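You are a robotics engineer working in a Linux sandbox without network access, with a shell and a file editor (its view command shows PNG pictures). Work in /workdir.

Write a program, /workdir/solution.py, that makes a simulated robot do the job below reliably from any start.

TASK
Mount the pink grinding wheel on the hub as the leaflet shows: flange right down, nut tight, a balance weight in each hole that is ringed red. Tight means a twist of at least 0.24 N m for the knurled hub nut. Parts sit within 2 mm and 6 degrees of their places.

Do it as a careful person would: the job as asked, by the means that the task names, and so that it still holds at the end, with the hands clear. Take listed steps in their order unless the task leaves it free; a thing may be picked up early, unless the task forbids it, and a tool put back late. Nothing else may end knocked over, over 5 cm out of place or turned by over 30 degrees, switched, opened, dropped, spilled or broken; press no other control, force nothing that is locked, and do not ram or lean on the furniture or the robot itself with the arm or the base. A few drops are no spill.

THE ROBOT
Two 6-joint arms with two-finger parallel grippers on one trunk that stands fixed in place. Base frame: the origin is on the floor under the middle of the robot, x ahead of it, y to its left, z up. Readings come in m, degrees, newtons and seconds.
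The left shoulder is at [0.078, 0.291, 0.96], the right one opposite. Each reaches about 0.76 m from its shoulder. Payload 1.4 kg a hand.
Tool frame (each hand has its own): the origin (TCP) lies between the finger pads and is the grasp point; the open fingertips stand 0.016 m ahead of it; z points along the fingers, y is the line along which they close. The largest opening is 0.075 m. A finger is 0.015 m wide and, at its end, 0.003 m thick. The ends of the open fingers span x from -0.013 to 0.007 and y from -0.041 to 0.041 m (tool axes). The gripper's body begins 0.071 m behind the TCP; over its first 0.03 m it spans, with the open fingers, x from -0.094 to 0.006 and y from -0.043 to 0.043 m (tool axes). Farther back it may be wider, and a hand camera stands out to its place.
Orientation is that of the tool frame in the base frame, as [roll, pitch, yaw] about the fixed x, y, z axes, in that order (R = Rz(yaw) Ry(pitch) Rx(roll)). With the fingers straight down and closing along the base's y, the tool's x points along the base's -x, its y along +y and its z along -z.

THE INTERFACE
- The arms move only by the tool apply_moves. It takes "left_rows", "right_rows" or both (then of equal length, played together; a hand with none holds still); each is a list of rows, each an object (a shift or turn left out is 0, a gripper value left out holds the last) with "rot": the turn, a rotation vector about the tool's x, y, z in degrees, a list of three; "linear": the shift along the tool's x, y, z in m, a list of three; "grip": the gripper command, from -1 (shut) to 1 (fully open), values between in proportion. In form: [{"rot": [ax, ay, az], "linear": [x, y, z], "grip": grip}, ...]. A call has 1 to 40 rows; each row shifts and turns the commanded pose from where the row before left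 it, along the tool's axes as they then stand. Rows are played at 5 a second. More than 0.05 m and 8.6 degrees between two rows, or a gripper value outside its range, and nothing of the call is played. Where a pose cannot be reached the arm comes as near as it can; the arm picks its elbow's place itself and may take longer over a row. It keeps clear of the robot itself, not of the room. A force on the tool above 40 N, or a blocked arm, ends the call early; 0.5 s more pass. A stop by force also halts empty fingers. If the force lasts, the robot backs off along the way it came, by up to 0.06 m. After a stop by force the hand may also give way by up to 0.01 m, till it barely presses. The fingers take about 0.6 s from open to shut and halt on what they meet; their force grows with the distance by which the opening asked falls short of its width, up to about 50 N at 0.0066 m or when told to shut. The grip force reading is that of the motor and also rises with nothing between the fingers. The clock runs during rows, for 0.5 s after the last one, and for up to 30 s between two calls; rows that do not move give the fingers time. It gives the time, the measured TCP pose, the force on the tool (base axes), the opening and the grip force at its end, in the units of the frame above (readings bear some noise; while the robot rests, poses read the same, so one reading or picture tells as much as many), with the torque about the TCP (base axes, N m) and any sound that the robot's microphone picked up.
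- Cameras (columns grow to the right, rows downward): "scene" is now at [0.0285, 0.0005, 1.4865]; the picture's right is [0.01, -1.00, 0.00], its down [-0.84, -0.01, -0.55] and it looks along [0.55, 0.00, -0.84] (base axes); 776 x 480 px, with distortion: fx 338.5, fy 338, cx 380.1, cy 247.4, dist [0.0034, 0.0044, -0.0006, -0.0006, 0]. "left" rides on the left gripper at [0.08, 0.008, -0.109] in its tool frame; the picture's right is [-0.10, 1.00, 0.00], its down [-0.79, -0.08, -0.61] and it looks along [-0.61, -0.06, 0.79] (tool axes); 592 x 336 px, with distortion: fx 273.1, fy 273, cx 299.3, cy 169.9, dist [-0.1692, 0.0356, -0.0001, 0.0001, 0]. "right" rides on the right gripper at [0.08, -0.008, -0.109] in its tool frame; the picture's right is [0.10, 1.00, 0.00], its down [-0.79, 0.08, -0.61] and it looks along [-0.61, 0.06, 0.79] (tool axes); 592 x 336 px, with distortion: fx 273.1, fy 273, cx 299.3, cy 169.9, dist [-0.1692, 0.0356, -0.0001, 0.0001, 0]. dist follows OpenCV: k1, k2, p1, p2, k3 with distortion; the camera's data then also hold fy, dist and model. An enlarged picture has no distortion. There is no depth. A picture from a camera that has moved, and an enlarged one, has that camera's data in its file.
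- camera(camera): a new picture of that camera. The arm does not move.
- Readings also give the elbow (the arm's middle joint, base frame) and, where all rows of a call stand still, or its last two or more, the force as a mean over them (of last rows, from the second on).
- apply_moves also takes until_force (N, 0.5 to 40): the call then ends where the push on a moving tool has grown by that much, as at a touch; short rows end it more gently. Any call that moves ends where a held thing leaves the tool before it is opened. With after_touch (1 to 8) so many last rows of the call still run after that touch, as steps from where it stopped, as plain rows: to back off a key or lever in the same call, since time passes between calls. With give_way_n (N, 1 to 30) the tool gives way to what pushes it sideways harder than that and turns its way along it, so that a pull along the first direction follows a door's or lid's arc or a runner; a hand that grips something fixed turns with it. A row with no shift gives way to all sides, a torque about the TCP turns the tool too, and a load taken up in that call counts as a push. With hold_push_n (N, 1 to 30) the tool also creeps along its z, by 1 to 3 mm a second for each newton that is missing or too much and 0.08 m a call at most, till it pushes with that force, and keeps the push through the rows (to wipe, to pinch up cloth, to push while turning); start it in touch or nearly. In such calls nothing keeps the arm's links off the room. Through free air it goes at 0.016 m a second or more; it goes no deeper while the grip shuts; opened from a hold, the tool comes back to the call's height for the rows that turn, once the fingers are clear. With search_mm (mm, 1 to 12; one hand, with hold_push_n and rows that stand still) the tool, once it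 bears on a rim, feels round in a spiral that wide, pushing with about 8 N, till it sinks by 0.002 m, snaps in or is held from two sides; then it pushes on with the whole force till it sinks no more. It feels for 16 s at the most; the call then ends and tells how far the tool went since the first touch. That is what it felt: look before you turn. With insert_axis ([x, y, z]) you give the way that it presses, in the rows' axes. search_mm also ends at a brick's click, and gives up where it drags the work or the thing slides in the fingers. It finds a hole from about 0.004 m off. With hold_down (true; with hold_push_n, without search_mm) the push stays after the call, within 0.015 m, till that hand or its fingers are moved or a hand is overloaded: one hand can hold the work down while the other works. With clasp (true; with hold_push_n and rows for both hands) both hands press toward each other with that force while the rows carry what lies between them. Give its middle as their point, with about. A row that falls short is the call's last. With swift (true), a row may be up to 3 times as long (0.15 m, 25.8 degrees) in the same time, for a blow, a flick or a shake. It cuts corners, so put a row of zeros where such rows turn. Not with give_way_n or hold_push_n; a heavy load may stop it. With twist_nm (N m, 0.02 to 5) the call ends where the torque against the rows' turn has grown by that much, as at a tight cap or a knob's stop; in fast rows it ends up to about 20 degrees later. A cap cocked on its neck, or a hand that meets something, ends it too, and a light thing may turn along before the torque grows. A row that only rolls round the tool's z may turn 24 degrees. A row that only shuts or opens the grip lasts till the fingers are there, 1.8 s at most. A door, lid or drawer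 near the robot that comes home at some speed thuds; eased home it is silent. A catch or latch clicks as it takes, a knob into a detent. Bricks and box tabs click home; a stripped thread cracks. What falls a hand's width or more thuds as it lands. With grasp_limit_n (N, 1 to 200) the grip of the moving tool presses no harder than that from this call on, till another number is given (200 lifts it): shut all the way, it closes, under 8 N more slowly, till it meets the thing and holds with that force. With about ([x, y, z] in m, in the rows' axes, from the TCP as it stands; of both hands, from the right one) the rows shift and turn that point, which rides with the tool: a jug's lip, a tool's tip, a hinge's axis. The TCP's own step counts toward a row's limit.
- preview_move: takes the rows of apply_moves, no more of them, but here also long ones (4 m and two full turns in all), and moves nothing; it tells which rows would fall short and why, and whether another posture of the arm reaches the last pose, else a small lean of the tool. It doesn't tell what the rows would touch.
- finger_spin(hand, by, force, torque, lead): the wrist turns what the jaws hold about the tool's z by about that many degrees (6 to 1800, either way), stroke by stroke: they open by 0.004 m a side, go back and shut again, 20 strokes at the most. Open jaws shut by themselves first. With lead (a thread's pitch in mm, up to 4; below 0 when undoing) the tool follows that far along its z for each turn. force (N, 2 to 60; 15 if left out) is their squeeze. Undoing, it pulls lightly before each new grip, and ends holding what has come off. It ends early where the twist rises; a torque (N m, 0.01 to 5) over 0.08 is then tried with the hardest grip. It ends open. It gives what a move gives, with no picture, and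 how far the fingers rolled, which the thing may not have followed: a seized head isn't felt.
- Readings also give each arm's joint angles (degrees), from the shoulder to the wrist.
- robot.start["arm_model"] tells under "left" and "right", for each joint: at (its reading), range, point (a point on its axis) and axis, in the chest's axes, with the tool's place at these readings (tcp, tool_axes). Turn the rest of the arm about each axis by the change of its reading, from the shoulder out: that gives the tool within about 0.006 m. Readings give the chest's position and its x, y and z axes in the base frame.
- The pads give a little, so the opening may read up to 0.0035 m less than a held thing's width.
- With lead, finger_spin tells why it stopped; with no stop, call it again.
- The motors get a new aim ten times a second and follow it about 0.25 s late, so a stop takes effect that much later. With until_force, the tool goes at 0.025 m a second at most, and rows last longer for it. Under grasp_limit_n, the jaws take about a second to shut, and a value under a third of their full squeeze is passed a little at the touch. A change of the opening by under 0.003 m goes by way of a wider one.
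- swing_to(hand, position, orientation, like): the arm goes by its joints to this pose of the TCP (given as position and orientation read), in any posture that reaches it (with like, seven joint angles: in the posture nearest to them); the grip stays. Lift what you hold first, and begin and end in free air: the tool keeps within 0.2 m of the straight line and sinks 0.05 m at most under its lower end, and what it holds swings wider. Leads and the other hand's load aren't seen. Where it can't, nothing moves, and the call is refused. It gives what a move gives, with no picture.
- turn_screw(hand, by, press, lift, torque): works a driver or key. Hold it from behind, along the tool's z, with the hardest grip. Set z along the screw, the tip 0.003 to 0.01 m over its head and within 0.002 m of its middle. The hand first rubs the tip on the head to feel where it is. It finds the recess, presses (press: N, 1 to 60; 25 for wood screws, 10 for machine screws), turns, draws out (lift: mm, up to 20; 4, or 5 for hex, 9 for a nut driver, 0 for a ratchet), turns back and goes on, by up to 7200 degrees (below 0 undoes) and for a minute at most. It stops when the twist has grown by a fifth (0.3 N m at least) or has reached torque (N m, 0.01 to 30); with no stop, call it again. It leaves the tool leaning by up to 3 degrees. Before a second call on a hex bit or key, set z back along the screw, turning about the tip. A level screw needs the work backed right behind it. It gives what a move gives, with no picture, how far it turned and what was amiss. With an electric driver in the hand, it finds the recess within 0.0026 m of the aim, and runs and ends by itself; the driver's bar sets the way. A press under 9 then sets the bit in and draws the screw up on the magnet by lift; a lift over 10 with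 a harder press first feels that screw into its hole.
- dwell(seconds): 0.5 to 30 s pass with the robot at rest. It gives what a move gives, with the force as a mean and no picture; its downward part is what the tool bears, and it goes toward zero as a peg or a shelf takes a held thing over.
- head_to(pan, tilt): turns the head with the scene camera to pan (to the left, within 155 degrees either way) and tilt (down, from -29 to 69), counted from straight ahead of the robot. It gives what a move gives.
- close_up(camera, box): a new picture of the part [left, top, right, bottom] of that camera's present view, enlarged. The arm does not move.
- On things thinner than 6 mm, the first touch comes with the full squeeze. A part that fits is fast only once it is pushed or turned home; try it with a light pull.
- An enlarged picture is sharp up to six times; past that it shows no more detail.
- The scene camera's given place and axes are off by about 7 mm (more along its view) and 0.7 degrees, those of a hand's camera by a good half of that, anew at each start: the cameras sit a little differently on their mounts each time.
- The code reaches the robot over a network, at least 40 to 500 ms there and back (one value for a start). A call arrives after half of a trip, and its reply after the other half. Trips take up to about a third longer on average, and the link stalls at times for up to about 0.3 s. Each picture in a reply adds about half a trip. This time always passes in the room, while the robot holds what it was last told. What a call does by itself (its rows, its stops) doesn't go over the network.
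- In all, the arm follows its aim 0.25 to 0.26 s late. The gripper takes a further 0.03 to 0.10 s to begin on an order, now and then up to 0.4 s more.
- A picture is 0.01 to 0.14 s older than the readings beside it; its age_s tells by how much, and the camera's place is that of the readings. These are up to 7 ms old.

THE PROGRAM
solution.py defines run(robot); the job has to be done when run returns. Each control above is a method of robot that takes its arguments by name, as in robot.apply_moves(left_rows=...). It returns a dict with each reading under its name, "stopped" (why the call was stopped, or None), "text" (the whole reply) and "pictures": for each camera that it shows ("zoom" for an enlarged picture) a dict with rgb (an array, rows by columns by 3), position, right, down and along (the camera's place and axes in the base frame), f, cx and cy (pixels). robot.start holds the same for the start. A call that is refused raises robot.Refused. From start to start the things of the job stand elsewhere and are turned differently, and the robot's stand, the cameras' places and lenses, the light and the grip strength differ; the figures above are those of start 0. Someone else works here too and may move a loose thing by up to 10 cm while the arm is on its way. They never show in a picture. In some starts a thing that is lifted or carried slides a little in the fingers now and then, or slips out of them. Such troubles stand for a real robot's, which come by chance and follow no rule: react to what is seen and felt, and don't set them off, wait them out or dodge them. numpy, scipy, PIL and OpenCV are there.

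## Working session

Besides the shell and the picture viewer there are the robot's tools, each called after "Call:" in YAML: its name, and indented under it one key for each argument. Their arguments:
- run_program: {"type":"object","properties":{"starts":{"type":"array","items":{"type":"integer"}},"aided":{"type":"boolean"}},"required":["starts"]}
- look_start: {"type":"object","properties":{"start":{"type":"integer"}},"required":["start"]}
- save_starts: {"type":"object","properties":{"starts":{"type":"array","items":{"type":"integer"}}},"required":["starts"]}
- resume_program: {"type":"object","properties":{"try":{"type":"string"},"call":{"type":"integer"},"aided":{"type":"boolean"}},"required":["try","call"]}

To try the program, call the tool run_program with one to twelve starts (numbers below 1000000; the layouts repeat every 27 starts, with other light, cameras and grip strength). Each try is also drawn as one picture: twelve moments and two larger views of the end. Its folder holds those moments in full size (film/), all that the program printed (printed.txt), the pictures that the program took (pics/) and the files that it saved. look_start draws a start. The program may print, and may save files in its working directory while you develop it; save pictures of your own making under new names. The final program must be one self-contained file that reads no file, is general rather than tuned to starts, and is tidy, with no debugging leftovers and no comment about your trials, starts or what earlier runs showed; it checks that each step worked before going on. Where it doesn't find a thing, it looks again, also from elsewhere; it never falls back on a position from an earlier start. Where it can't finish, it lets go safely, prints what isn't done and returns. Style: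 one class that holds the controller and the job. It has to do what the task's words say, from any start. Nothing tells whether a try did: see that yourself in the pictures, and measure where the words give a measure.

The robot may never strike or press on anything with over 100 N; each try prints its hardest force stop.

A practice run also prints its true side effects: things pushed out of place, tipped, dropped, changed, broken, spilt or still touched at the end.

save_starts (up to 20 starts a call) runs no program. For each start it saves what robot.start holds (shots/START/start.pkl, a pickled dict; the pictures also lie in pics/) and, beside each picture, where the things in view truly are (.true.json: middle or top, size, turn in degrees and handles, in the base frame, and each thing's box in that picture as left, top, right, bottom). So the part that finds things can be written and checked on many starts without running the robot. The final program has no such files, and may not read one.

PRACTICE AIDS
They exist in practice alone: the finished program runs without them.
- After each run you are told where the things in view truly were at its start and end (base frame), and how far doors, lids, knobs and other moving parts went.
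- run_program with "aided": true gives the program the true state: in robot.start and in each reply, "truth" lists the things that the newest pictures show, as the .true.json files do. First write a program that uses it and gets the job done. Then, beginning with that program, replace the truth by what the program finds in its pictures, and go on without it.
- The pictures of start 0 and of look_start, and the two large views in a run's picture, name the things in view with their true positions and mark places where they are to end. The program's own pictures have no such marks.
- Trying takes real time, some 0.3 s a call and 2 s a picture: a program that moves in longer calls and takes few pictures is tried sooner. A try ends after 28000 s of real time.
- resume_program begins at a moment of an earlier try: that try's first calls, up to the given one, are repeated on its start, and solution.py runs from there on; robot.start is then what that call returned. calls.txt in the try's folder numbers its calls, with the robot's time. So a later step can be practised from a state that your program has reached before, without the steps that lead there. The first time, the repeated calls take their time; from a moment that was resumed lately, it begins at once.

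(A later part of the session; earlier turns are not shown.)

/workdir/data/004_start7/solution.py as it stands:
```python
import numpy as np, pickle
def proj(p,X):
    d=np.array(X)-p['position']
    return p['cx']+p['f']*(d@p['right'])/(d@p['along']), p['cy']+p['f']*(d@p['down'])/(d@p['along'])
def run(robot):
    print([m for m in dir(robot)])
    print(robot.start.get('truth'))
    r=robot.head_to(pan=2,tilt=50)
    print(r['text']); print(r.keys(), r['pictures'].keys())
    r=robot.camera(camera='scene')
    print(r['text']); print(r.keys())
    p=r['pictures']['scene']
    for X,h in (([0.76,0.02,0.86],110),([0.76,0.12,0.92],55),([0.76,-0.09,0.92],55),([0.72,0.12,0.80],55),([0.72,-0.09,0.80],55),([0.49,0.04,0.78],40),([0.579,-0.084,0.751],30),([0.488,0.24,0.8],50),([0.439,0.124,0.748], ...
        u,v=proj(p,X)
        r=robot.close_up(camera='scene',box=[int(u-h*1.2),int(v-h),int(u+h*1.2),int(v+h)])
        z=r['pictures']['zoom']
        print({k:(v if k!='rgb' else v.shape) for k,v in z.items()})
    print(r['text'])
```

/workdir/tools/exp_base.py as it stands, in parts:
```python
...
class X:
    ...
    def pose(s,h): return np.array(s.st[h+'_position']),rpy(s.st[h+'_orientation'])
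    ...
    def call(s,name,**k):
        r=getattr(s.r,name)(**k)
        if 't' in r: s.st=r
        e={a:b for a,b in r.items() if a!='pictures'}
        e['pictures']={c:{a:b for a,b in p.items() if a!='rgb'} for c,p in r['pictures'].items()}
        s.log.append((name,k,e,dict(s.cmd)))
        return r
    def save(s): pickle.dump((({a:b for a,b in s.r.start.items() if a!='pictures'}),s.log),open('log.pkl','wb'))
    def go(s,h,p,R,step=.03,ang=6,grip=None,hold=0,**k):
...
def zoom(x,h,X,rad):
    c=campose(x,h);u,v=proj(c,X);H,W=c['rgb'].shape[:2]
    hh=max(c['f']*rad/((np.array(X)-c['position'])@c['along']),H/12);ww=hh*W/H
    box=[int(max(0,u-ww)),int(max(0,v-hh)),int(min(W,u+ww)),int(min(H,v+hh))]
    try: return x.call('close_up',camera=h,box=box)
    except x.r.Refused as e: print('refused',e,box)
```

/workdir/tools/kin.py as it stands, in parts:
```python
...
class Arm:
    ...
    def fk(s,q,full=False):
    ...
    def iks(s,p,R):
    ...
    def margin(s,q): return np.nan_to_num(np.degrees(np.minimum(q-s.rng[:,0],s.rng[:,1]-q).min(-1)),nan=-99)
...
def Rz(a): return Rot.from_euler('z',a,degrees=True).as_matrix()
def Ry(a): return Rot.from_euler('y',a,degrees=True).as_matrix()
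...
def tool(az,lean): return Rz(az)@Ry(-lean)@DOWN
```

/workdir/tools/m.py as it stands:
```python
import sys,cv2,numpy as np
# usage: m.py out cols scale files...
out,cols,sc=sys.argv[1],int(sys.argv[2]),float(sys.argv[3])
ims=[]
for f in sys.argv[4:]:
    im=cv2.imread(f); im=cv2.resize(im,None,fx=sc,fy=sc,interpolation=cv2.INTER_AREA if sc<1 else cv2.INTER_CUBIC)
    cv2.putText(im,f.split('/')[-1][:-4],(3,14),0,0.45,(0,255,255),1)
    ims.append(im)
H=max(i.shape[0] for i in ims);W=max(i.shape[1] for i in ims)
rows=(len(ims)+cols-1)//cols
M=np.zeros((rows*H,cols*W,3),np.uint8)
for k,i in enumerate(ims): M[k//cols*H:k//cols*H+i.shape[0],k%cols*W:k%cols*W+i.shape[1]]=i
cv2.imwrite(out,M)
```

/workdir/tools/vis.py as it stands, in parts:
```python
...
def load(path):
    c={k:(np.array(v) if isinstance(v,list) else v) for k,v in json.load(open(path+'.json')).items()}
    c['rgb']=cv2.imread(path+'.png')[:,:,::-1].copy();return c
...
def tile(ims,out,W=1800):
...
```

View /workdir/pics/a.png

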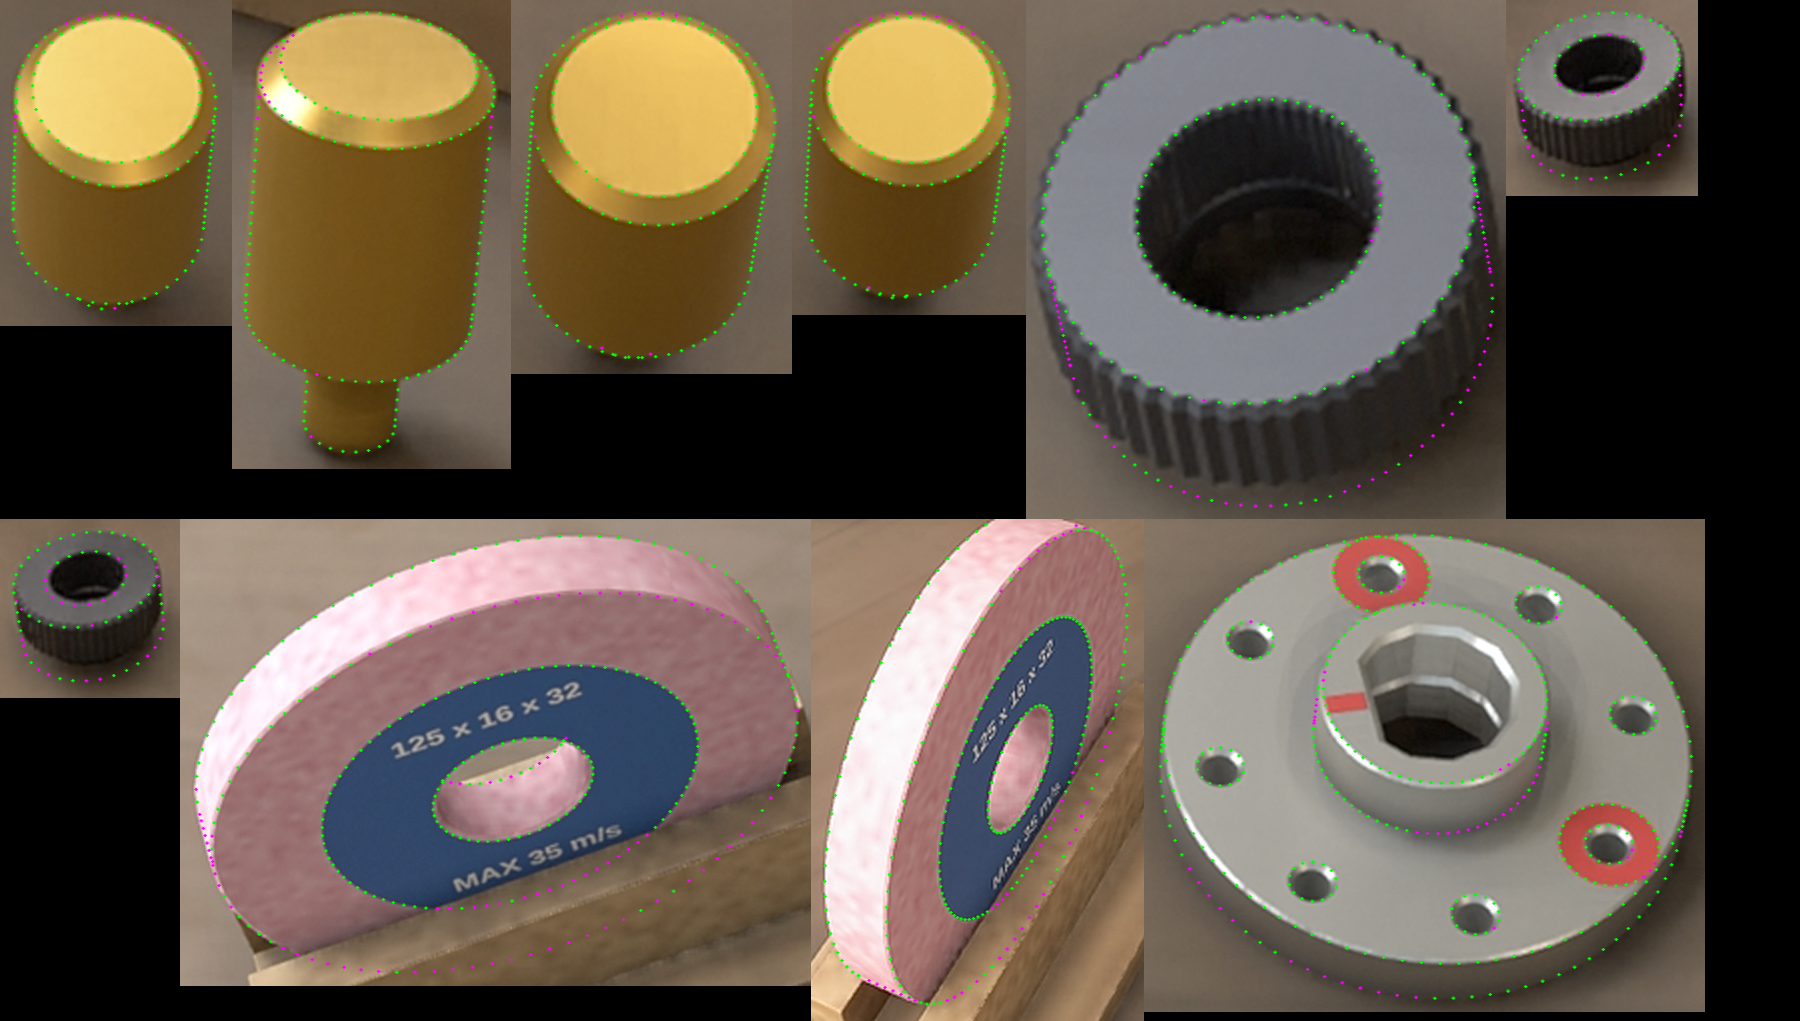

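```bash
cd /workdir
cat > tools/lay.py <<'E'
import json,pickle,numpy as np
def layout(s):
    th={}
    for c in ('scene','left','right'):
        for t in json.load(open(f'/workdir/shots/{s}/pics/000_{c}.true.json'))['things']: th[(t['name'],tuple(t['centre']))]=t
    o={'weights':[]}
    for (n,c),t in th.items():
        if n=='balance weight': o['weights'].append(np.array(c))
        for k,v in dict(wheel='pink grinding wheel',flange='wheel flange',nut='knurled hub nut',block='small beech block').items():
            if n==v: o[k]=np.array(c);o[k+'_yaw']=t['yaw']
    a=np.radians(o['block_yaw']+90);o['hub']=np.r_[o['block'][:2]+np.array([[np.cos(a),-np.sin(a)],[np.sin(a),np.cos(a)]])@[.058,.21],.74]
    return o
E
cat > /tmp/t.py <<'E'
import sys,pickle;sys.path.insert(0,'tools')
from kin import *
from lay import *
np.set_printoptions(precision=2,suppress=True,linewidth=190)
S=pickle.load(open(f'shots/0/start.pkl','rb'));A={h:Arm(S,h) for h in('left','right')}
def marg(a,q):
    m=np.degrees(np.minimum(q-a.rng[:,0],a.rng[:,1]-q));m[...,2]=np.minimum(m[...,2],(np.degrees(q[...,2])-14)/2);return np.nan_to_num(m.min(-1),nan=-99)
az=np.radians(np.arange(-180,180,5.))
def place(a,hub,g):
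    best=(-99,)
    for sg in(1,-1):
        z=np.c_[np.cos(az),np.sin(az),0*az];y=np.tile([0,0,sg],(len(az),1));R=np.stack([np.cross(y,z),y,z],-1)
        p=hub+[0,0,.07]-R@(.057*np.array([np.sin(g),0,np.cos(g)]))
        q=a.iks(p,R);m=np.minimum(marg(a,q),marg(a,a.iks(p+[0,0,.075],R)));k=m.argmax()
        if m[k]>best[0]: best=(m[k],sg,round(np.degrees(az[k])),np.degrees(q[k]).round())
    return best
def pick(a,L,g):
    best=(-99,)
    for sg in(1,-1):
        y=sg*Rz(L['wheel_yaw']+90)@[1,0,0];z=np.array([0,0,-1.]);R=np.c_[np.cross(y,z),y,z]@Ry(-np.degrees(g))
        p=L['wheel']+[0,0,.057];q=a.iks(p,R);m=min(marg(a,q),marg(a,a.iks(p+[0,0,.05],R)))
        if m>best[0]: best=(m,sg,np.degrees(q).round())
    return best
for hub in ([.5,.05],[.55,.15],[.55,.1],[.45,.15],[.5,0],[.5,-.05],[.5,.15]):
    for h in A: print(hub,h,[round(place(A[h],np.r_[hub,.74],np.radians(g))[0]) for g in range(-75,76,15)],place(A[h],np.r_[hub,.74],0))
for s in range(27):
    L=layout(s);o=''
    for h in A:
        c=[(min(pick(A[h],L,np.radians(g))[0],place(A[h],L['hub'],np.radians(g))[0]),g) for g in range(-75,76,5)];m,g=max(c)
        o+=f' | {h} {m:.0f} g={g} {pick(A[h],L,np.radians(g))[1:]} {place(A[h],L["hub"],np.radians(g))[1:]}'.replace('array','').replace('.,',',').replace('  ',' ')
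    print(s,L['hub'][:2],o)
E
python3 /tmp/t.py
```

```text
[0.5, 0.05] left [8, 6, 5, 6, 7, 8, 11, 12, 13, 16, 18] (np.float64(7.604287996372724), -1, -80, array([  3.,  72.,  98., -80.,  13.,  90.]))
[0.5, 0.05] right [16, 15, 14, 14, 14, 16, 18, 20, 21, 24, 25] (np.float64(15.790524102352942), -1, -10, array([ 62.,  77.,  84., -71., 162., -90.]))
[0.55, 0.15] left [10, 8, 6, 6, 8, 10, 10, 13, 15, 16, 18] (np.float64(9.612541810952882), 1, 35, array([ 43.,  73.,  95., -78., 168., -90.]))
[0.55, 0.15] right [27, 27, 27, 26, 26, 26, 25, 26, 27, 27, 27] (np.float64(26.44848459334799), -1, 10, array([ 60.,  82.,  70., -62., 140., -90.]))
[0.55, 0.1] left [11, 10, 8, 9, 11, 10, 13, 15, 16, 18, 21] (np.float64(10.33259079196863), 1, 30, array([ 48.,  75.,  89., -74., 168., -90.]))
[0.55, 0.1] right [27, 25, 23, 24, 24, 26, 26, 27, 27, 27, 26] (np.float64(26.14429148470222), 1, 80, array([ 19.,  82.,  70., -62.,  29.,  90.]))
[0.45, 0.15] left [-5, -8, -10, -10, -7, -4, -1, 0, 3, 5, 6] (np.float64(-4.057885995633074), 1, 35, array([ 54.,  68., 114., -92., 179., -90.]))
[0.45, 0.15] right [22, 19, 18, 19, 19, 21, 22, 25, 27, 27, 26] (np.float64(20.52238163439179), -1, 5, array([ 71.,  78.,  79., -67., 156., -90.]))
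[0.5, 0] left [12, 10, 9, 10, 10, 12, 13, 15, 18, 20, 21] (np.float64(12.019952831460435), -1, -85, array([  9.,  74.,  90., -75.,  14.,  90.]))
[0.5, 0] right [12, 10, 9, 10, 10, 12, 13, 15, 18, 20, 21] (np.float64(12.019952831460435), 1, 85, array([  9.,  74.,  90., -75.,  14.,  90.]))
[0.5, -0.05] left [16, 15, 14, 14, 14, 16, 18, 20, 21, 24, 25] (np.float64(15.790524102352942), 1, 10, array([ 62.,  77.,  84., -71., 162., -90.]))
[0.5, -0.05] right [8, 6, 5, 6, 7, 8, 11, 12, 13, 16, 18] (np.float64(7.604287996372724), 1, 80, array([  3.,  72.,  98., -80.,  13.,  90.]))
[0.5, 0.15] left [2, 1, 0, 1, 2, 3, 5, 7, 9, 10, 12] (np.float64(2.7134473958086853), -1, -75, array([-10.,  71., 102., -83.,   5.,  90.]))
[0.5, 0.15] right [27, 24, 23, 24, 24, 25, 27, 27, 27, 26, 26] (np.float64(25.215389011762056), -1, 5, array([ 66.,  81.,  72., -63., 151., -90.]))
0 [0.5  0.05]  | left 18 g=75 (1, ([ -8, 23, 133, -23, 23, -40.])) (-1, -75, ([ 6, 77, 83, -70, 21, 90.])) | right -99 g=75 () (1, 80, ([ 17, 83, 68, -60, 27, 90.]))
1 [0.55 0.15]  | left 18 g=75 (-1, ([ 14, 33, 115, -17, 157, 39.])) (1, 30, ([ 40, 79, 79, -67, 160, -90.])) | right -99 g=75 () (1, 55, ([ 28, 82, 68, -61, 63, 90.]))
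2 [0.55 0.1 ]  | left 15 g=25 (-1, ([ 16, 34, 85, 63, 115, 94.])) (1, 25, ([ 48, 75, 88, -73, 163, -90.])) | right 27 g=70 (-1, ([ 46, 54, 76, -18, 61, -12.])) (-1, 15, ([ 57, 83, 67, -60, 132, -90.]))
3 [0.45 0.15]  | left 6 g=75 (-1, ([ 12, 22, 129, -4, 162, 56.])) (-1, -75, ([ -7, 72, 99, -81,  8, 90.])) | right -58 g=-65 (1, ([ 58, 89, 23,  4, 81, 176.])) (1, 0, ([ 66, 78, 80, -68, 156, 90.]))
4 [0.5  0.05]  | left 18 g=75 (1, ([ 1, 17, 147, -44, 31, -26.])) (-1, -75, ([ 6, 77, 83, -70, 21, 90.])) | right 17 g=75 (-1, ([ 38, 61, 59, 24, 19, -53.])) (1, 80, ([ 17, 83, 68, -60, 27, 90.]))
5 [0.5  0.05]  | left 18 g=75 (1, ([ -0, 51, 81,  1, 22, -41.])) (-1, -75, ([ 6, 77, 83, -70, 21, 90.])) | right -99 g=75 () (1, 80, ([ 17, 83, 68, -60, 27, 90.]))
6 [0.5  0.05]  | left 17 g=70 (1, ([-12, 48, 78, 49, 20, -85.])) (-1, -75, ([ 5, 77, 84, -71, 20, 90.])) | right -99 g=75 () (1, 80, ([ 17, 83, 68, -60, 27, 90.]))
7 [0.5  0.05]  | left 18 g=75 (1, ([-12, 28, 122, -13, 21, -45.])) (-1, -75, ([ 6, 77, 83, -70, 21, 90.])) | right -99 g=75 () (1, 80, ([ 17, 83, 68, -60, 27, 90.]))
8 [0.5 0. ]  | left 9 g=-15 (1, ([ 25, 48, 65, 68, 105, -84.])) (-1, -85, ([ 10, 73, 95, -78, 15, 90.])) | right 21 g=75 (-1, ([ 41, 56, 78, -27, 61, -9.])) (-1, -10, ([ 57, 80, 75, -65, 157, -90.]))
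9 [0.5  0.05]  | left 17 g=70 (-1, ([ 24, 46, 82, 47, 160, 84.])) (-1, -75, ([ 5, 77, 84, -71, 20, 90.])) | right 18 g=75 (-1, ([ 46, 68, 54, -17, 72, -5.])) (1, 80, ([ 17, 83, 68, -60, 27, 90.]))
10 [ 0.5  -0.05]  | left 25 g=75 (1, ([ 11, 35, 120, -46, 52, -12.])) (-1, -80, ([ 17, 83, 68, -60, 27, 90.])) | right -99 g=75 () (1, 75, ([ 6, 77, 83, -70, 21, 90.]))
11 [0.45 0.15]  | left 6 g=75 (1, ([-25, 38, 102,  3, 19, -52.])) (-1, -75, ([ -7, 72, 99, -81,  8, 90.])) | right -99 g=75 () (-1, 15, ([ 69, 84, 66, -59, 144, -90.]))
12 [0.5  0.05]  | left -99 g=75 () (-1, -75, ([ 6, 77, 83, -70, 21, 90.])) | right 16 g=75 (-1, ([ 38, 70, 50, -12, 55, -11.])) (1, 80, ([ 17, 83, 68, -60, 27, 90.]))
13 [0.45 0.15]  | left 6 g=75 (-1, ([ 19, 18, 133,  2, 163, 62.])) (-1, -75, ([ -7, 72, 99, -81,  8, 90.])) | right 18 g=75 (-1, ([ 60, 69, 54, -17, 87, -1.])) (-1, 15, ([ 69, 84, 66, -59, 144, -90.]))
14 [0.5 0. ]  | left 17 g=40 (1, ([ 10,  24, 104,  59,  50, -100.])) (-1, -80, ([ 9, 77, 84, -70, 19, 90.])) | right 21 g=75 (-1, ([ 50, 39, 112, -45, 69, -6.])) (-1, -10, ([ 57, 80, 75, -65, 157, -90.]))
15 [0.45 0.15]  | left 6 g=75 (1, ([-37, 18, 132, 18, 15, -78.])) (-1, -75, ([ -7, 72, 99, -81,  8, 90.])) | right -99 g=75 () (-1, 15, ([ 69, 84, 66, -59, 144, -90.]))
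16 [0.5  0.05]  | left 18 g=75 (1, ([-12, 14, 149, -37, 26, -33.])) (-1, -75, ([ 6, 77, 83, -70, 21, 90.])) | right -99 g=75 () (1, 80, ([ 17, 83, 68, -60, 27, 90.]))
17 [0.5  0.15]  | left -4 g=-35 (1, ([ 16, 66, 41, 78, 125, -82.])) (1, 40, ([ 46, 69, 108, -88, 176, -90.])) | right -99 g=75 () (1, 70, ([ 28, 83, 67, -60, 48, 90.]))
18 [0.5  0.05]  | left 18 g=75 (1, ([ -7, 32, 120, -28, 28, -30.])) (-1, -75, ([ 6, 77, 83, -70, 21, 90.])) | right -99 g=75 () (1, 80, ([ 17, 83, 68, -60, 27, 90.]))
19 [0.45 0.15]  | left 2 g=40 (-1, ([ 11, 49, 63, 74, 130, 98.])) (-1, -75, ([-10, 70, 106, -86,  5, 90.])) | right -99 g=75 () (-1, 15, ([ 69, 84, 66, -59, 144, -90.]))
20 [0.5  0.05]  | left 14 g=50 (1, ([  1,  27, 102,  58,  40, -100.])) (-1, -75, ([ 4, 75, 89, -74, 19, 90.])) | right 25 g=75 (-1, ([ 47, 46, 98, -36, 56, -10.])) (1, 80, ([ 17, 83, 68, -60, 27, 90.]))
21 [0.51 0.17]  | left 11 g=60 (-1, ([ 15, 38, 90, 64, 149, 104.])) (-1, -65, ([-11, 74, 93, -77, 14, 90.])) | right -45 g=-60 (1, ([ 50, 82, 32, 11, 63, 163.])) (1, 5, ([ 61, 82, 69, -61, 146, 90.]))
22 [0.5  0.15]  | left 10 g=55 (1, ([-22, 50, 66, 68, 35, -95.])) (-1, -70, ([ -8, 74, 93, -77, 12, 90.])) | right -99 g=75 () (1, 70, ([ 28, 83, 67, -60, 48, 90.]))
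23 [0.45 0.15]  | left 5 g=65 (1, ([ -27,  34, 100,  67,  27, -113.])) (-1, -75, ([ -8, 71, 101, -82,  7, 90.])) | right -99 g=75 () (-1, 15, ([ 69, 84, 66, -59, 144, -90.]))
24 [0.55 0.1 ]  | left 20 g=70 (-1, ([ 26, 27, 116,  6, 157, 57.])) (-1, -65, ([ -1, 78, 80, -68, 24, 90.])) | right 26 g=75 (-1, ([ 53, 60, 71, -26, 91,  0.])) (1, 60, ([ 22, 82, 71, -62, 52, 90.]))
25 [0.5  0.05]  | left 7 g=-20 (1, ([ 26, 52, 61, 70, 110, -83.])) (1, 25, ([ 55, 72, 99, -81, 170, -90.])) | right 25 g=75 (-1, ([ 40, 58, 74, -25, 60, -9.])) (1, 80, ([ 17, 83, 68, -60, 27, 90.]))
26 [0.55 0.1 ]  | left 15 g=35 (1, ([  1,  26,  99,  61,  55, -101.])) (1, 25, ([ 48, 76, 84, -71, 163, -90.])) | right 27 g=70 (-1, ([ 50, 51, 82, -21, 62, -11.])) (-1, 15, ([ 57, 83, 67, -60, 132, -90.]))
```

```bash
cd /workdir
cat > /tmp/e.py <<'E'
def play(x,h,Q):
    a=x.arm[h];p0,R0=x.cmd[h];rows=[]
    for q in Q:
        p,R=a.fk(q);rows.append({'linear':list(R0.T@(p-p0)),'rot':list(Rot.from_matrix(R0.T@R).as_rotvec(degrees=True))});p0,R0=p,R
    x.cmd[h]=(p0,R0);x.call('apply_moves',**{h+'_rows':rows},swift=True)
    return (x.q(h)+a.iks(*x.pose(h)))/2
def run(robot):
    x=X(robot);h='right';a=x.arm[h];o=open('out.txt','w');rng=np.random.default_rng(0);r=np.radians
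    q0=r([-10,50,70,35,90,20]);k=r([.5,1.5,1.1,.9,1.1,.9]);s=np.array([1,1,1,-1,1,1])
    x.go(h,*a.fk(q0))
    for name,prof in (('1',[1,1,0]),('2',[1,1,.5,0,0]),('3',[1,1,.66,.33,0,0]),('small',[.5,.5,0,0])):
        E=[]
        for i in range(7):
            q=q0+r(rng.normal(0,.3,6))
            Q=[q-s*(k+r(1.5)*f) if j<2 else q+s*(k-r(1.5)*f) for j,f in enumerate(prof)]
            E.append(np.degrees(play(x,h,Q)-q))
        print(name,np.mean(E,0),np.std(E,0),file=o)
    qm=x.q(h)
    for amp in (1.3,1.6,2,2.5):
        for sg in (1,1,-1,-1):
            q1=play(x,h,[qm+sg*s*k*amp,qm]);print('kick',amp,sg,np.degrees(q1-qm)*s*sg,file=o);qm=q1
    for e in (.1,.2,.4,.8):
        for sg in (1,1,-1,-1):
            q=qm+sg*s*r(e)
            q1=play(x,h,[q+sg*s*(k+r([.2,.6,.6,.4,.4,.4])),q+sg*s*k,q+sg*s*k,q]);print('kick+hold',e,sg,np.degrees(q1-qm)*s*sg,file=o);qm=q1
    o.close();x.save()
E
cat tools/kin.py tools/exp_base.py /tmp/e.py > solution.py
```

```text
(no output)
```

Call:
run_program:
  starts: [7,20,2]
  aided: true

```text
start 7: the program ran to its end; ended at 89 s after 61 calls; force stops 0; side effects: none; picture: runs/008_start7/film.png
truly, at the start (base frame, m): pink grinding wheel middle [0.488, 0.24, 0.814], turned -64.0 degrees; wheel flange middle [0.579, -0.084, 0.751], turned -170.0 degrees; balance weight middle [0.385, -0.164, 0.751], turned 35.0 degrees; balance weight middle [0.457, -0.226, 0.751], turned 114.0 degrees; knurled hub nut middle [0.439, 0.124, 0.748], turned -27.0 degrees; wheel cradle middle [0.488, 0.24, 0.762], turned -64.0 degrees; bronze cage cover middle [0.602, 0.525, 0.757], turned -90.0 degrees; ribbed beech block middle [0.602, 0.525, 0.747], turned -90.0 degrees; small beech block middle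 [0.442, -0.16, 0.751], turned -90.0 degrees; steel roller middle [0.588, 0.624, 0.761], turned -90.0 degrees
truly, at the end (base frame, m): pink grinding wheel middle [0.488, 0.24, 0.814], turned -64.0 degrees; wheel flange middle [0.579, -0.084, 0.751], turned -170.0 degrees; balance weight middle [0.385, -0.164, 0.751], turned 35.0 degrees; balance weight middle [0.457, -0.226, 0.751], turned 114.0 degrees; knurled hub nut middle [0.439, 0.124, 0.748], turned -27.0 degrees; small beech block middle [0.442, -0.16, 0.751], turned -90.0 degrees; wheel cradle middle [0.488, 0.24, 0.762], turned -64.0 degrees; bronze cage cover middle [0.602, 0.525, 0.757], turned -90.0 degrees; ribbed beech block middle [0.602, 0.525, 0.747], turned -90.0 degrees; steel roller middle [0.588, 0.624, 0.761], turned -90.0 degrees

start 20: the program ran to its end; ended at 91 s after 61 calls; force stops 0; side effects: none; picture: runs/008_start20/film.png
truly, at the start (base frame, m): pink grinding wheel middle [0.405, 0.193, 0.814], turned -98.0 degrees; wheel flange middle [0.537, -0.095, 0.751], turned 130.0 degrees; balance weight middle [0.442, -0.084, 0.751], turned 130.0 degrees; balance weight middle [0.343, -0.153, 0.751], turned 61.0 degrees; knurled hub nut middle [0.37, 0.028, 0.748], turned 177.0 degrees; wheel cradle middle [0.405, 0.193, 0.762], turned -98.0 degrees; small beech block middle [0.442, -0.16, 0.751], turned -90.0 degrees
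truly, at the end (base frame, m): pink grinding wheel middle [0.405, 0.193, 0.814], turned -98.0 degrees; wheel flange middle [0.537, -0.095, 0.751], turned 130.0 degrees; balance weight middle [0.442, -0.084, 0.751], turned 130.0 degrees; balance weight middle [0.343, -0.153, 0.751], turned 61.0 degrees; knurled hub nut middle [0.37, 0.028, 0.748], turned 177.0 degrees; small beech block middle [0.442, -0.16, 0.751], turned -90.0 degrees; wheel cradle middle [0.405, 0.193, 0.762], turned -98.0 degrees

start 2: the program ran to its end; ended at 94 s after 61 calls; force stops 1, the hardest at 40 N; side effects: none; picture: runs/008_start2/film.png
truly, at the start (base frame, m): pink grinding wheel middle [0.46, 0.215, 0.814], turned -103.0 degrees; wheel flange middle [0.678, 0.025, 0.751], turned -43.0 degrees; balance weight middle [0.444, -0.148, 0.751], turned 89.0 degrees; balance weight middle [0.562, -0.193, 0.751], turned 48.0 degrees; knurled hub nut middle [0.441, -0.007, 0.748], turned 57.0 degrees; wheel cradle middle [0.46, 0.215, 0.762], turned -103.0 degrees; small beech block middle [0.492, -0.11, 0.751], turned -90.0 degrees
truly, at the end (base frame, m): pink grinding wheel middle [0.46, 0.215, 0.814], turned -103.0 degrees; wheel flange middle [0.678, 0.025, 0.751], turned -43.0 degrees; balance weight middle [0.444, -0.148, 0.751], turned 89.0 degrees; balance weight middle [0.562, -0.193, 0.751], turned 48.0 degrees; knurled hub nut middle [0.441, -0.007, 0.748], turned 57.0 degrees; small beech block middle [0.492, -0.11, 0.751], turned -90.0 degrees; wheel cradle middle [0.46, 0.215, 0.762], turned -103.0 degrees
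```

```bash
cd /workdir; for d in $(ls -d runs/* | tail -3|head -2); do cat $d/out.txt; done; head -4 $(ls -d runs/* | tail -1)/out.txt; cat > /tmp/t.py <<'E'
import sys,pickle,glob;sys.path.insert(0,'tools')
from kin import *
np.set_printoptions(precision=2,suppress=True,linewidth=190)
st,log=pickle.load(open('runs/006_start7/log.pkl','rb'));a=Arm(st,'right');D=[];T=[]
for n,k,e,cmd in log:
    q=np.radians(e['right_joint angles'])[J];qc=a.iks(*cmd['right']);p,R=a.fk(q)
    Jm=np.array([np.r_[a.fk(q+d)[0]-p,Rot.from_matrix(a.fk(q+d)[1]@R.T).as_rotvec()]*1e6 for d in np.eye(6)*1e-6]).T
    T.append(Jm.T@np.r_[e['right_wrist_force'],e['right_moment']]);D.append(q-qc)
D=np.array(D);T=np.array(T)
for i in range(6): c=np.polyfit(D[:,i],T[:,i],1);print(c,np.std(T[:,i]-np.polyval(c,D[:,i])))
E
python3 /tmp/t.py
```

```text
1 [ 0.17 -0.09  0.11  0.39 -0.29 -0.27] [0.09 0.1  0.27 0.14 0.12 0.07]
2 [ 0.28 -0.1   0.56  0.01 -0.06 -0.03] [0.04 0.15 0.25 0.18 0.11 0.11]
3 [ 0.1  -0.08  0.39  0.1  -0.09 -0.05] [0.08 0.09 0.16 0.19 0.1  0.09]
small [ 0.2   0.16  0.36  0.04 -0.1   0.05] [0.11 0.08 0.2  0.24 0.08 0.1 ]
kick 1.3 1 [-0.11  0.06  0.15  0.15 -0.01  0.02]
kick 1.3 1 [-0.01 -0.05  0.29  0.08 -0.04  0.01]
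kick 1.3 -1 [0.07 0.   0.02 0.02 0.01 0.02]
kick 1.3 -1 [ 0.02  0.01 -0.02 -0.03  0.08  0.12]
kick 1.6 1 [0.02 0.04 0.9  0.31 0.05 0.11]
kick 1.6 1 [-0.01 -0.01  0.1   0.02  0.09 -0.01]
kick 1.6 -1 [ 0.1   0.03 -0.07 -0.06  0.19  0.19]
kick 1.6 -1 [ 0.08  0.01 -0.02 -0.03  0.11  0.03]
kick 2 1 [0.07 0.3  0.46 0.13 0.17 0.15]
kick 2 1 [-0.1   0.16  0.44  0.22  0.03  0.08]
kick 2 -1 [0.18 0.04 0.29 0.25 0.32 0.42]
kick 2 -1 [ 0.23  0.04 -0.02 -0.06  0.29  0.27]
kick 2.5 1 [-0.    0.41  1.36  0.59  0.41  0.3 ]
kick 2.5 1 [0.   0.42 1.01 0.54 0.16 0.1 ]
kick 2.5 -1 [0.22 0.21 0.34 0.24 0.5  0.46]
kick 2.5 -1 [0.18 0.12 0.35 0.3  0.36 0.47]
kick+hold 0.1 1 [0.01 0.26 0.74 0.37 0.19 0.24]
kick+hold 0.1 1 [0.01 0.37 0.34 0.13 0.13 0.18]
kick+hold 0.1 -1 [ 0.32 -0.    0.23  0.11  0.3   0.41]
kick+hold 0.1 -1 [ 0.19 -0.03  0.09  0.08  0.27  0.32]
kick+hold 0.2 1 [0.1  0.47 0.49 0.17 0.23 0.33]
kick+hold 0.2 1 [0.1  0.29 0.71 0.33 0.18 0.27]
kick+hold 0.2 -1 [0.29 0.03 0.31 0.23 0.24 0.38]
kick+hold 0.2 -1 [0.4  0.05 0.07 0.09 0.34 0.48]
kick+hold 0.4 1 [0.16 0.7  0.66 0.37 0.2  0.4 ]
kick+hold 0.4 1 [0.21 0.33 0.58 0.48 0.23 0.38]
kick+hold 0.4 -1 [0.6  0.04 0.77 0.47 0.45 0.7 ]
kick+hold 0.4 -1 [0.59 0.1  0.06 0.02 0.48 0.58]
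kick+hold 0.8 1 [0.4  0.09 1.03 0.78 0.42 0.4 ]
kick+hold 0.8 1 [ 0.08 -0.03  0.18  0.1   0.09  0.27]
kick+hold 0.8 -1 [1.18 1.16 0.32 0.58 1.   1.18]
kick+hold 0.8 -1 [1.28 1.03 0.81 0.85 1.18 1.33]
1 [ 0.26 -0.22  0.53  0.24 -0.39 -0.26] [0.18 0.19 0.12 0.12 0.13 0.14]
2 [ 0.19 -0.26  0.74  0.05 -0.31 -0.05] [0.09 0.15 0.25 0.18 0.12 0.13]
3 [ 0.07 -0.09  0.12  0.51 -0.25 -0.02] [0.08 0.16 0.38 0.32 0.12 0.13]
small [ 0.13  0.2   0.44  0.27 -0.18 -0.11] [0.14 0.13 0.43 0.21 0.08 0.15]
kick 1.3 1 [-0.03  0.01 -0.11 -0.05 -0.03  0.11]
kick 1.3 1 [-0.08 -0.   -0.02 -0.02  0.01  0.02]
kick 1.3 -1 [ 0.07  0.03 -0.03  0.    0.06  0.13]
kick 1.3 -1 [ 0.02 -0.   -0.01 -0.06  0.01  0.02]
kick 1.6 1 [ 0.1   0.05 -0.04 -0.05  0.1   0.05]
kick 1.6 1 [-0.01 -0.02  0.54  0.07 -0.04 -0.03]
kick 1.6 -1 [-0.01  0.01 -0.01 -0.01  0.16  0.04]
kick 1.6 -1 [ 0.    0.04 -0.06 -0.02  0.    0.05]
kick 2 1 [0.12 0.18 0.68 0.12 0.15 0.21]
kick 2 1 [0.1  0.17 0.28 0.1  0.05 0.07]
kick 2 -1 [0.01 0.06 0.04 0.03 0.24 0.25]
kick 2 -1 [ 0.01  0.04 -0.09 -0.06  0.21  0.25]
kick 2.5 1 [0.1  0.5  1.39 0.49 0.26 0.37]
kick 2.5 1 [0.19 0.09 1.55 0.44 0.25 0.4 ]
kick 2.5 -1 [0.08 0.54 0.01 0.01 0.37 0.45]
kick 2.5 -1 [0.11 0.05 0.92 0.6  0.27 0.41]
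kick+hold 0.1 1 [ 0.11  0.13  0.24 -0.05  0.12  0.22]
kick+hold 0.1 1 [0.08 0.27 0.06 0.03 0.06 0.14]
kick+hold 0.1 -1 [0.1  0.   0.03 0.01 0.13 0.19]
kick+hold 0.1 -1 [ 0.18  0.04 -0.   -0.02  0.18  0.23]
kick+hold 0.2 1 [0.2  0.12 0.77 0.06 0.21 0.33]
kick+hold 0.2 1 [0.21 0.11 0.81 0.19 0.11 0.29]
kick+hold 0.2 -1 [ 0.22 -0.01  0.48  0.24  0.22  0.37]
kick+hold 0.2 -1 [ 0.19 -0.    0.05  0.05  0.09  0.23]
kick+hold 0.4 1 [0.3  0.18 1.16 0.16 0.17 0.45]
kick+hold 0.4 1 [0.42 0.08 1.49 0.47 0.22 0.47]
kick+hold 0.4 -1 [ 0.4  -0.03  0.66  0.37  0.18  0.5 ]
kick+hold 0.4 -1 [0.49 0.02 0.91 0.51 0.26 0.59]
kick+hold 0.8 1 [0.68 0.72 0.64 0.26 0.66 0.61]
kick+hold 0.8 1 [0.59 0.02 0.32 0.43 1.68 0.41]
kick+hold 0.8 -1 [0.92 0.16 1.02 0.63 0.75 0.92]
kick+hold 0.8 -1 [0.96 0.15 1.02 0.66 0.83 0.9 ]
1 [ 0.18 -0.22 -0.05  0.42 -0.24 -0.27] [0.17 0.31 0.66 0.36 0.07 0.18]
2 [ 0.2  -0.14  0.31  0.04 -0.08 -0.1 ] [0.11 0.19 0.43 0.33 0.12 0.09]
3 [ 0.09 -0.16 -0.01  0.22  0.01 -0.03] [0.1  0.14 0.27 0.2  0.16 0.17]
small [ 0.29  0.07  0.36 -0.03  0.04  0.04] [0.17 0.16 0.36 0.23 0.07 0.11]
[13.17  0.01] 0.27770647262801684
[-30.33   0.08] 0.6205294100273462
[104.77  -0.16] 0.7700683931589783
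[-65.72   0.67] 1.0703076447468383
[ 2.5  -0.01] 0.13556861650482357
[13.21 -0.01] 0.13208732319801422
```

```bash
cd /workdir
cat > /tmp/e.py <<'E'
def run(robot):
    x=X(robot);x.scene=robot.start['pictures']['scene']
    def jgo(h,p,R):
        q=x.arm[h].iks(np.array(p),R);q0=x.arm[h].iks(*x.cmd[h]);assert x.arm[h].margin(q)>0
        for t in (.33,.66,1): x.go(h,*x.arm[h].fk(q0+(q-q0)*t))
    jgo('right',[.36,-.08,.92],tool(0,0))
    jgo('left',[.36,.16,.98],tool(-90,40))
    x.call('camera',camera='left');zoom(x,'left',[.37,-.08,.97],.09);zoom(x,'left',[.36,-.08,.925],.04)
    zoom(x,'scene',[.38,-.08,1.02],.15);zoom(x,'scene',[.36,.2,1.02],.13)
    for h in('left','right'):
        p,R=x.pose(h);zoom(x,h,p+R@[0,0,-.015],.036)
    x.save()
E
cat tools/kin.py tools/exp_base.py /tmp/e.py > solution.py
```

```text
(no output)
```

Call:
run_program:
  starts: [7]
  aided: true

```text
start 7: the program ran to its end; ended at 13 s after 13 calls; force stops 0; side effects: none; picture: runs/009_start7/film.png
truly, at the start (base frame, m): pink grinding wheel middle [0.488, 0.24, 0.814], turned -64.0 degrees; wheel flange middle [0.579, -0.084, 0.751], turned -170.0 degrees; balance weight middle [0.385, -0.164, 0.751], turned 35.0 degrees; balance weight middle [0.457, -0.226, 0.751], turned 114.0 degrees; knurled hub nut middle [0.439, 0.124, 0.748], turned -27.0 degrees; wheel cradle middle [0.488, 0.24, 0.762], turned -64.0 degrees; bronze cage cover middle [0.602, 0.525, 0.757], turned -90.0 degrees; ribbed beech block middle [0.602, 0.525, 0.747], turned -90.0 degrees; small beech block middle [0.442, -0.16, 0.751], turned -90.0 degrees; steel roller middle [0.588, 0.624, 0.761], turned -90.0 degrees
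truly, at the end (base frame, m): pink grinding wheel middle [0.488, 0.24, 0.814], turned -64.0 degrees; wheel flange middle [0.579, -0.084, 0.751], turned -170.0 degrees; balance weight middle [0.385, -0.164, 0.751], turned 35.0 degrees; balance weight middle [0.457, -0.226, 0.751], turned 114.0 degrees; knurled hub nut middle [0.439, 0.124, 0.748], turned -27.0 degrees; small beech block middle [0.442, -0.16, 0.751], turned -90.0 degrees; wheel cradle middle [0.488, 0.24, 0.762], turned -64.0 degrees
```

```bash
cd /workdir; d=$(ls -d runs/* | tail -1); cp -r $d data/; python3 tools/m.py pics/a.png 3 0.85 $(ls $d/pics/*zoom.png | grep -v 000_ )
```

```text
(no output)
```

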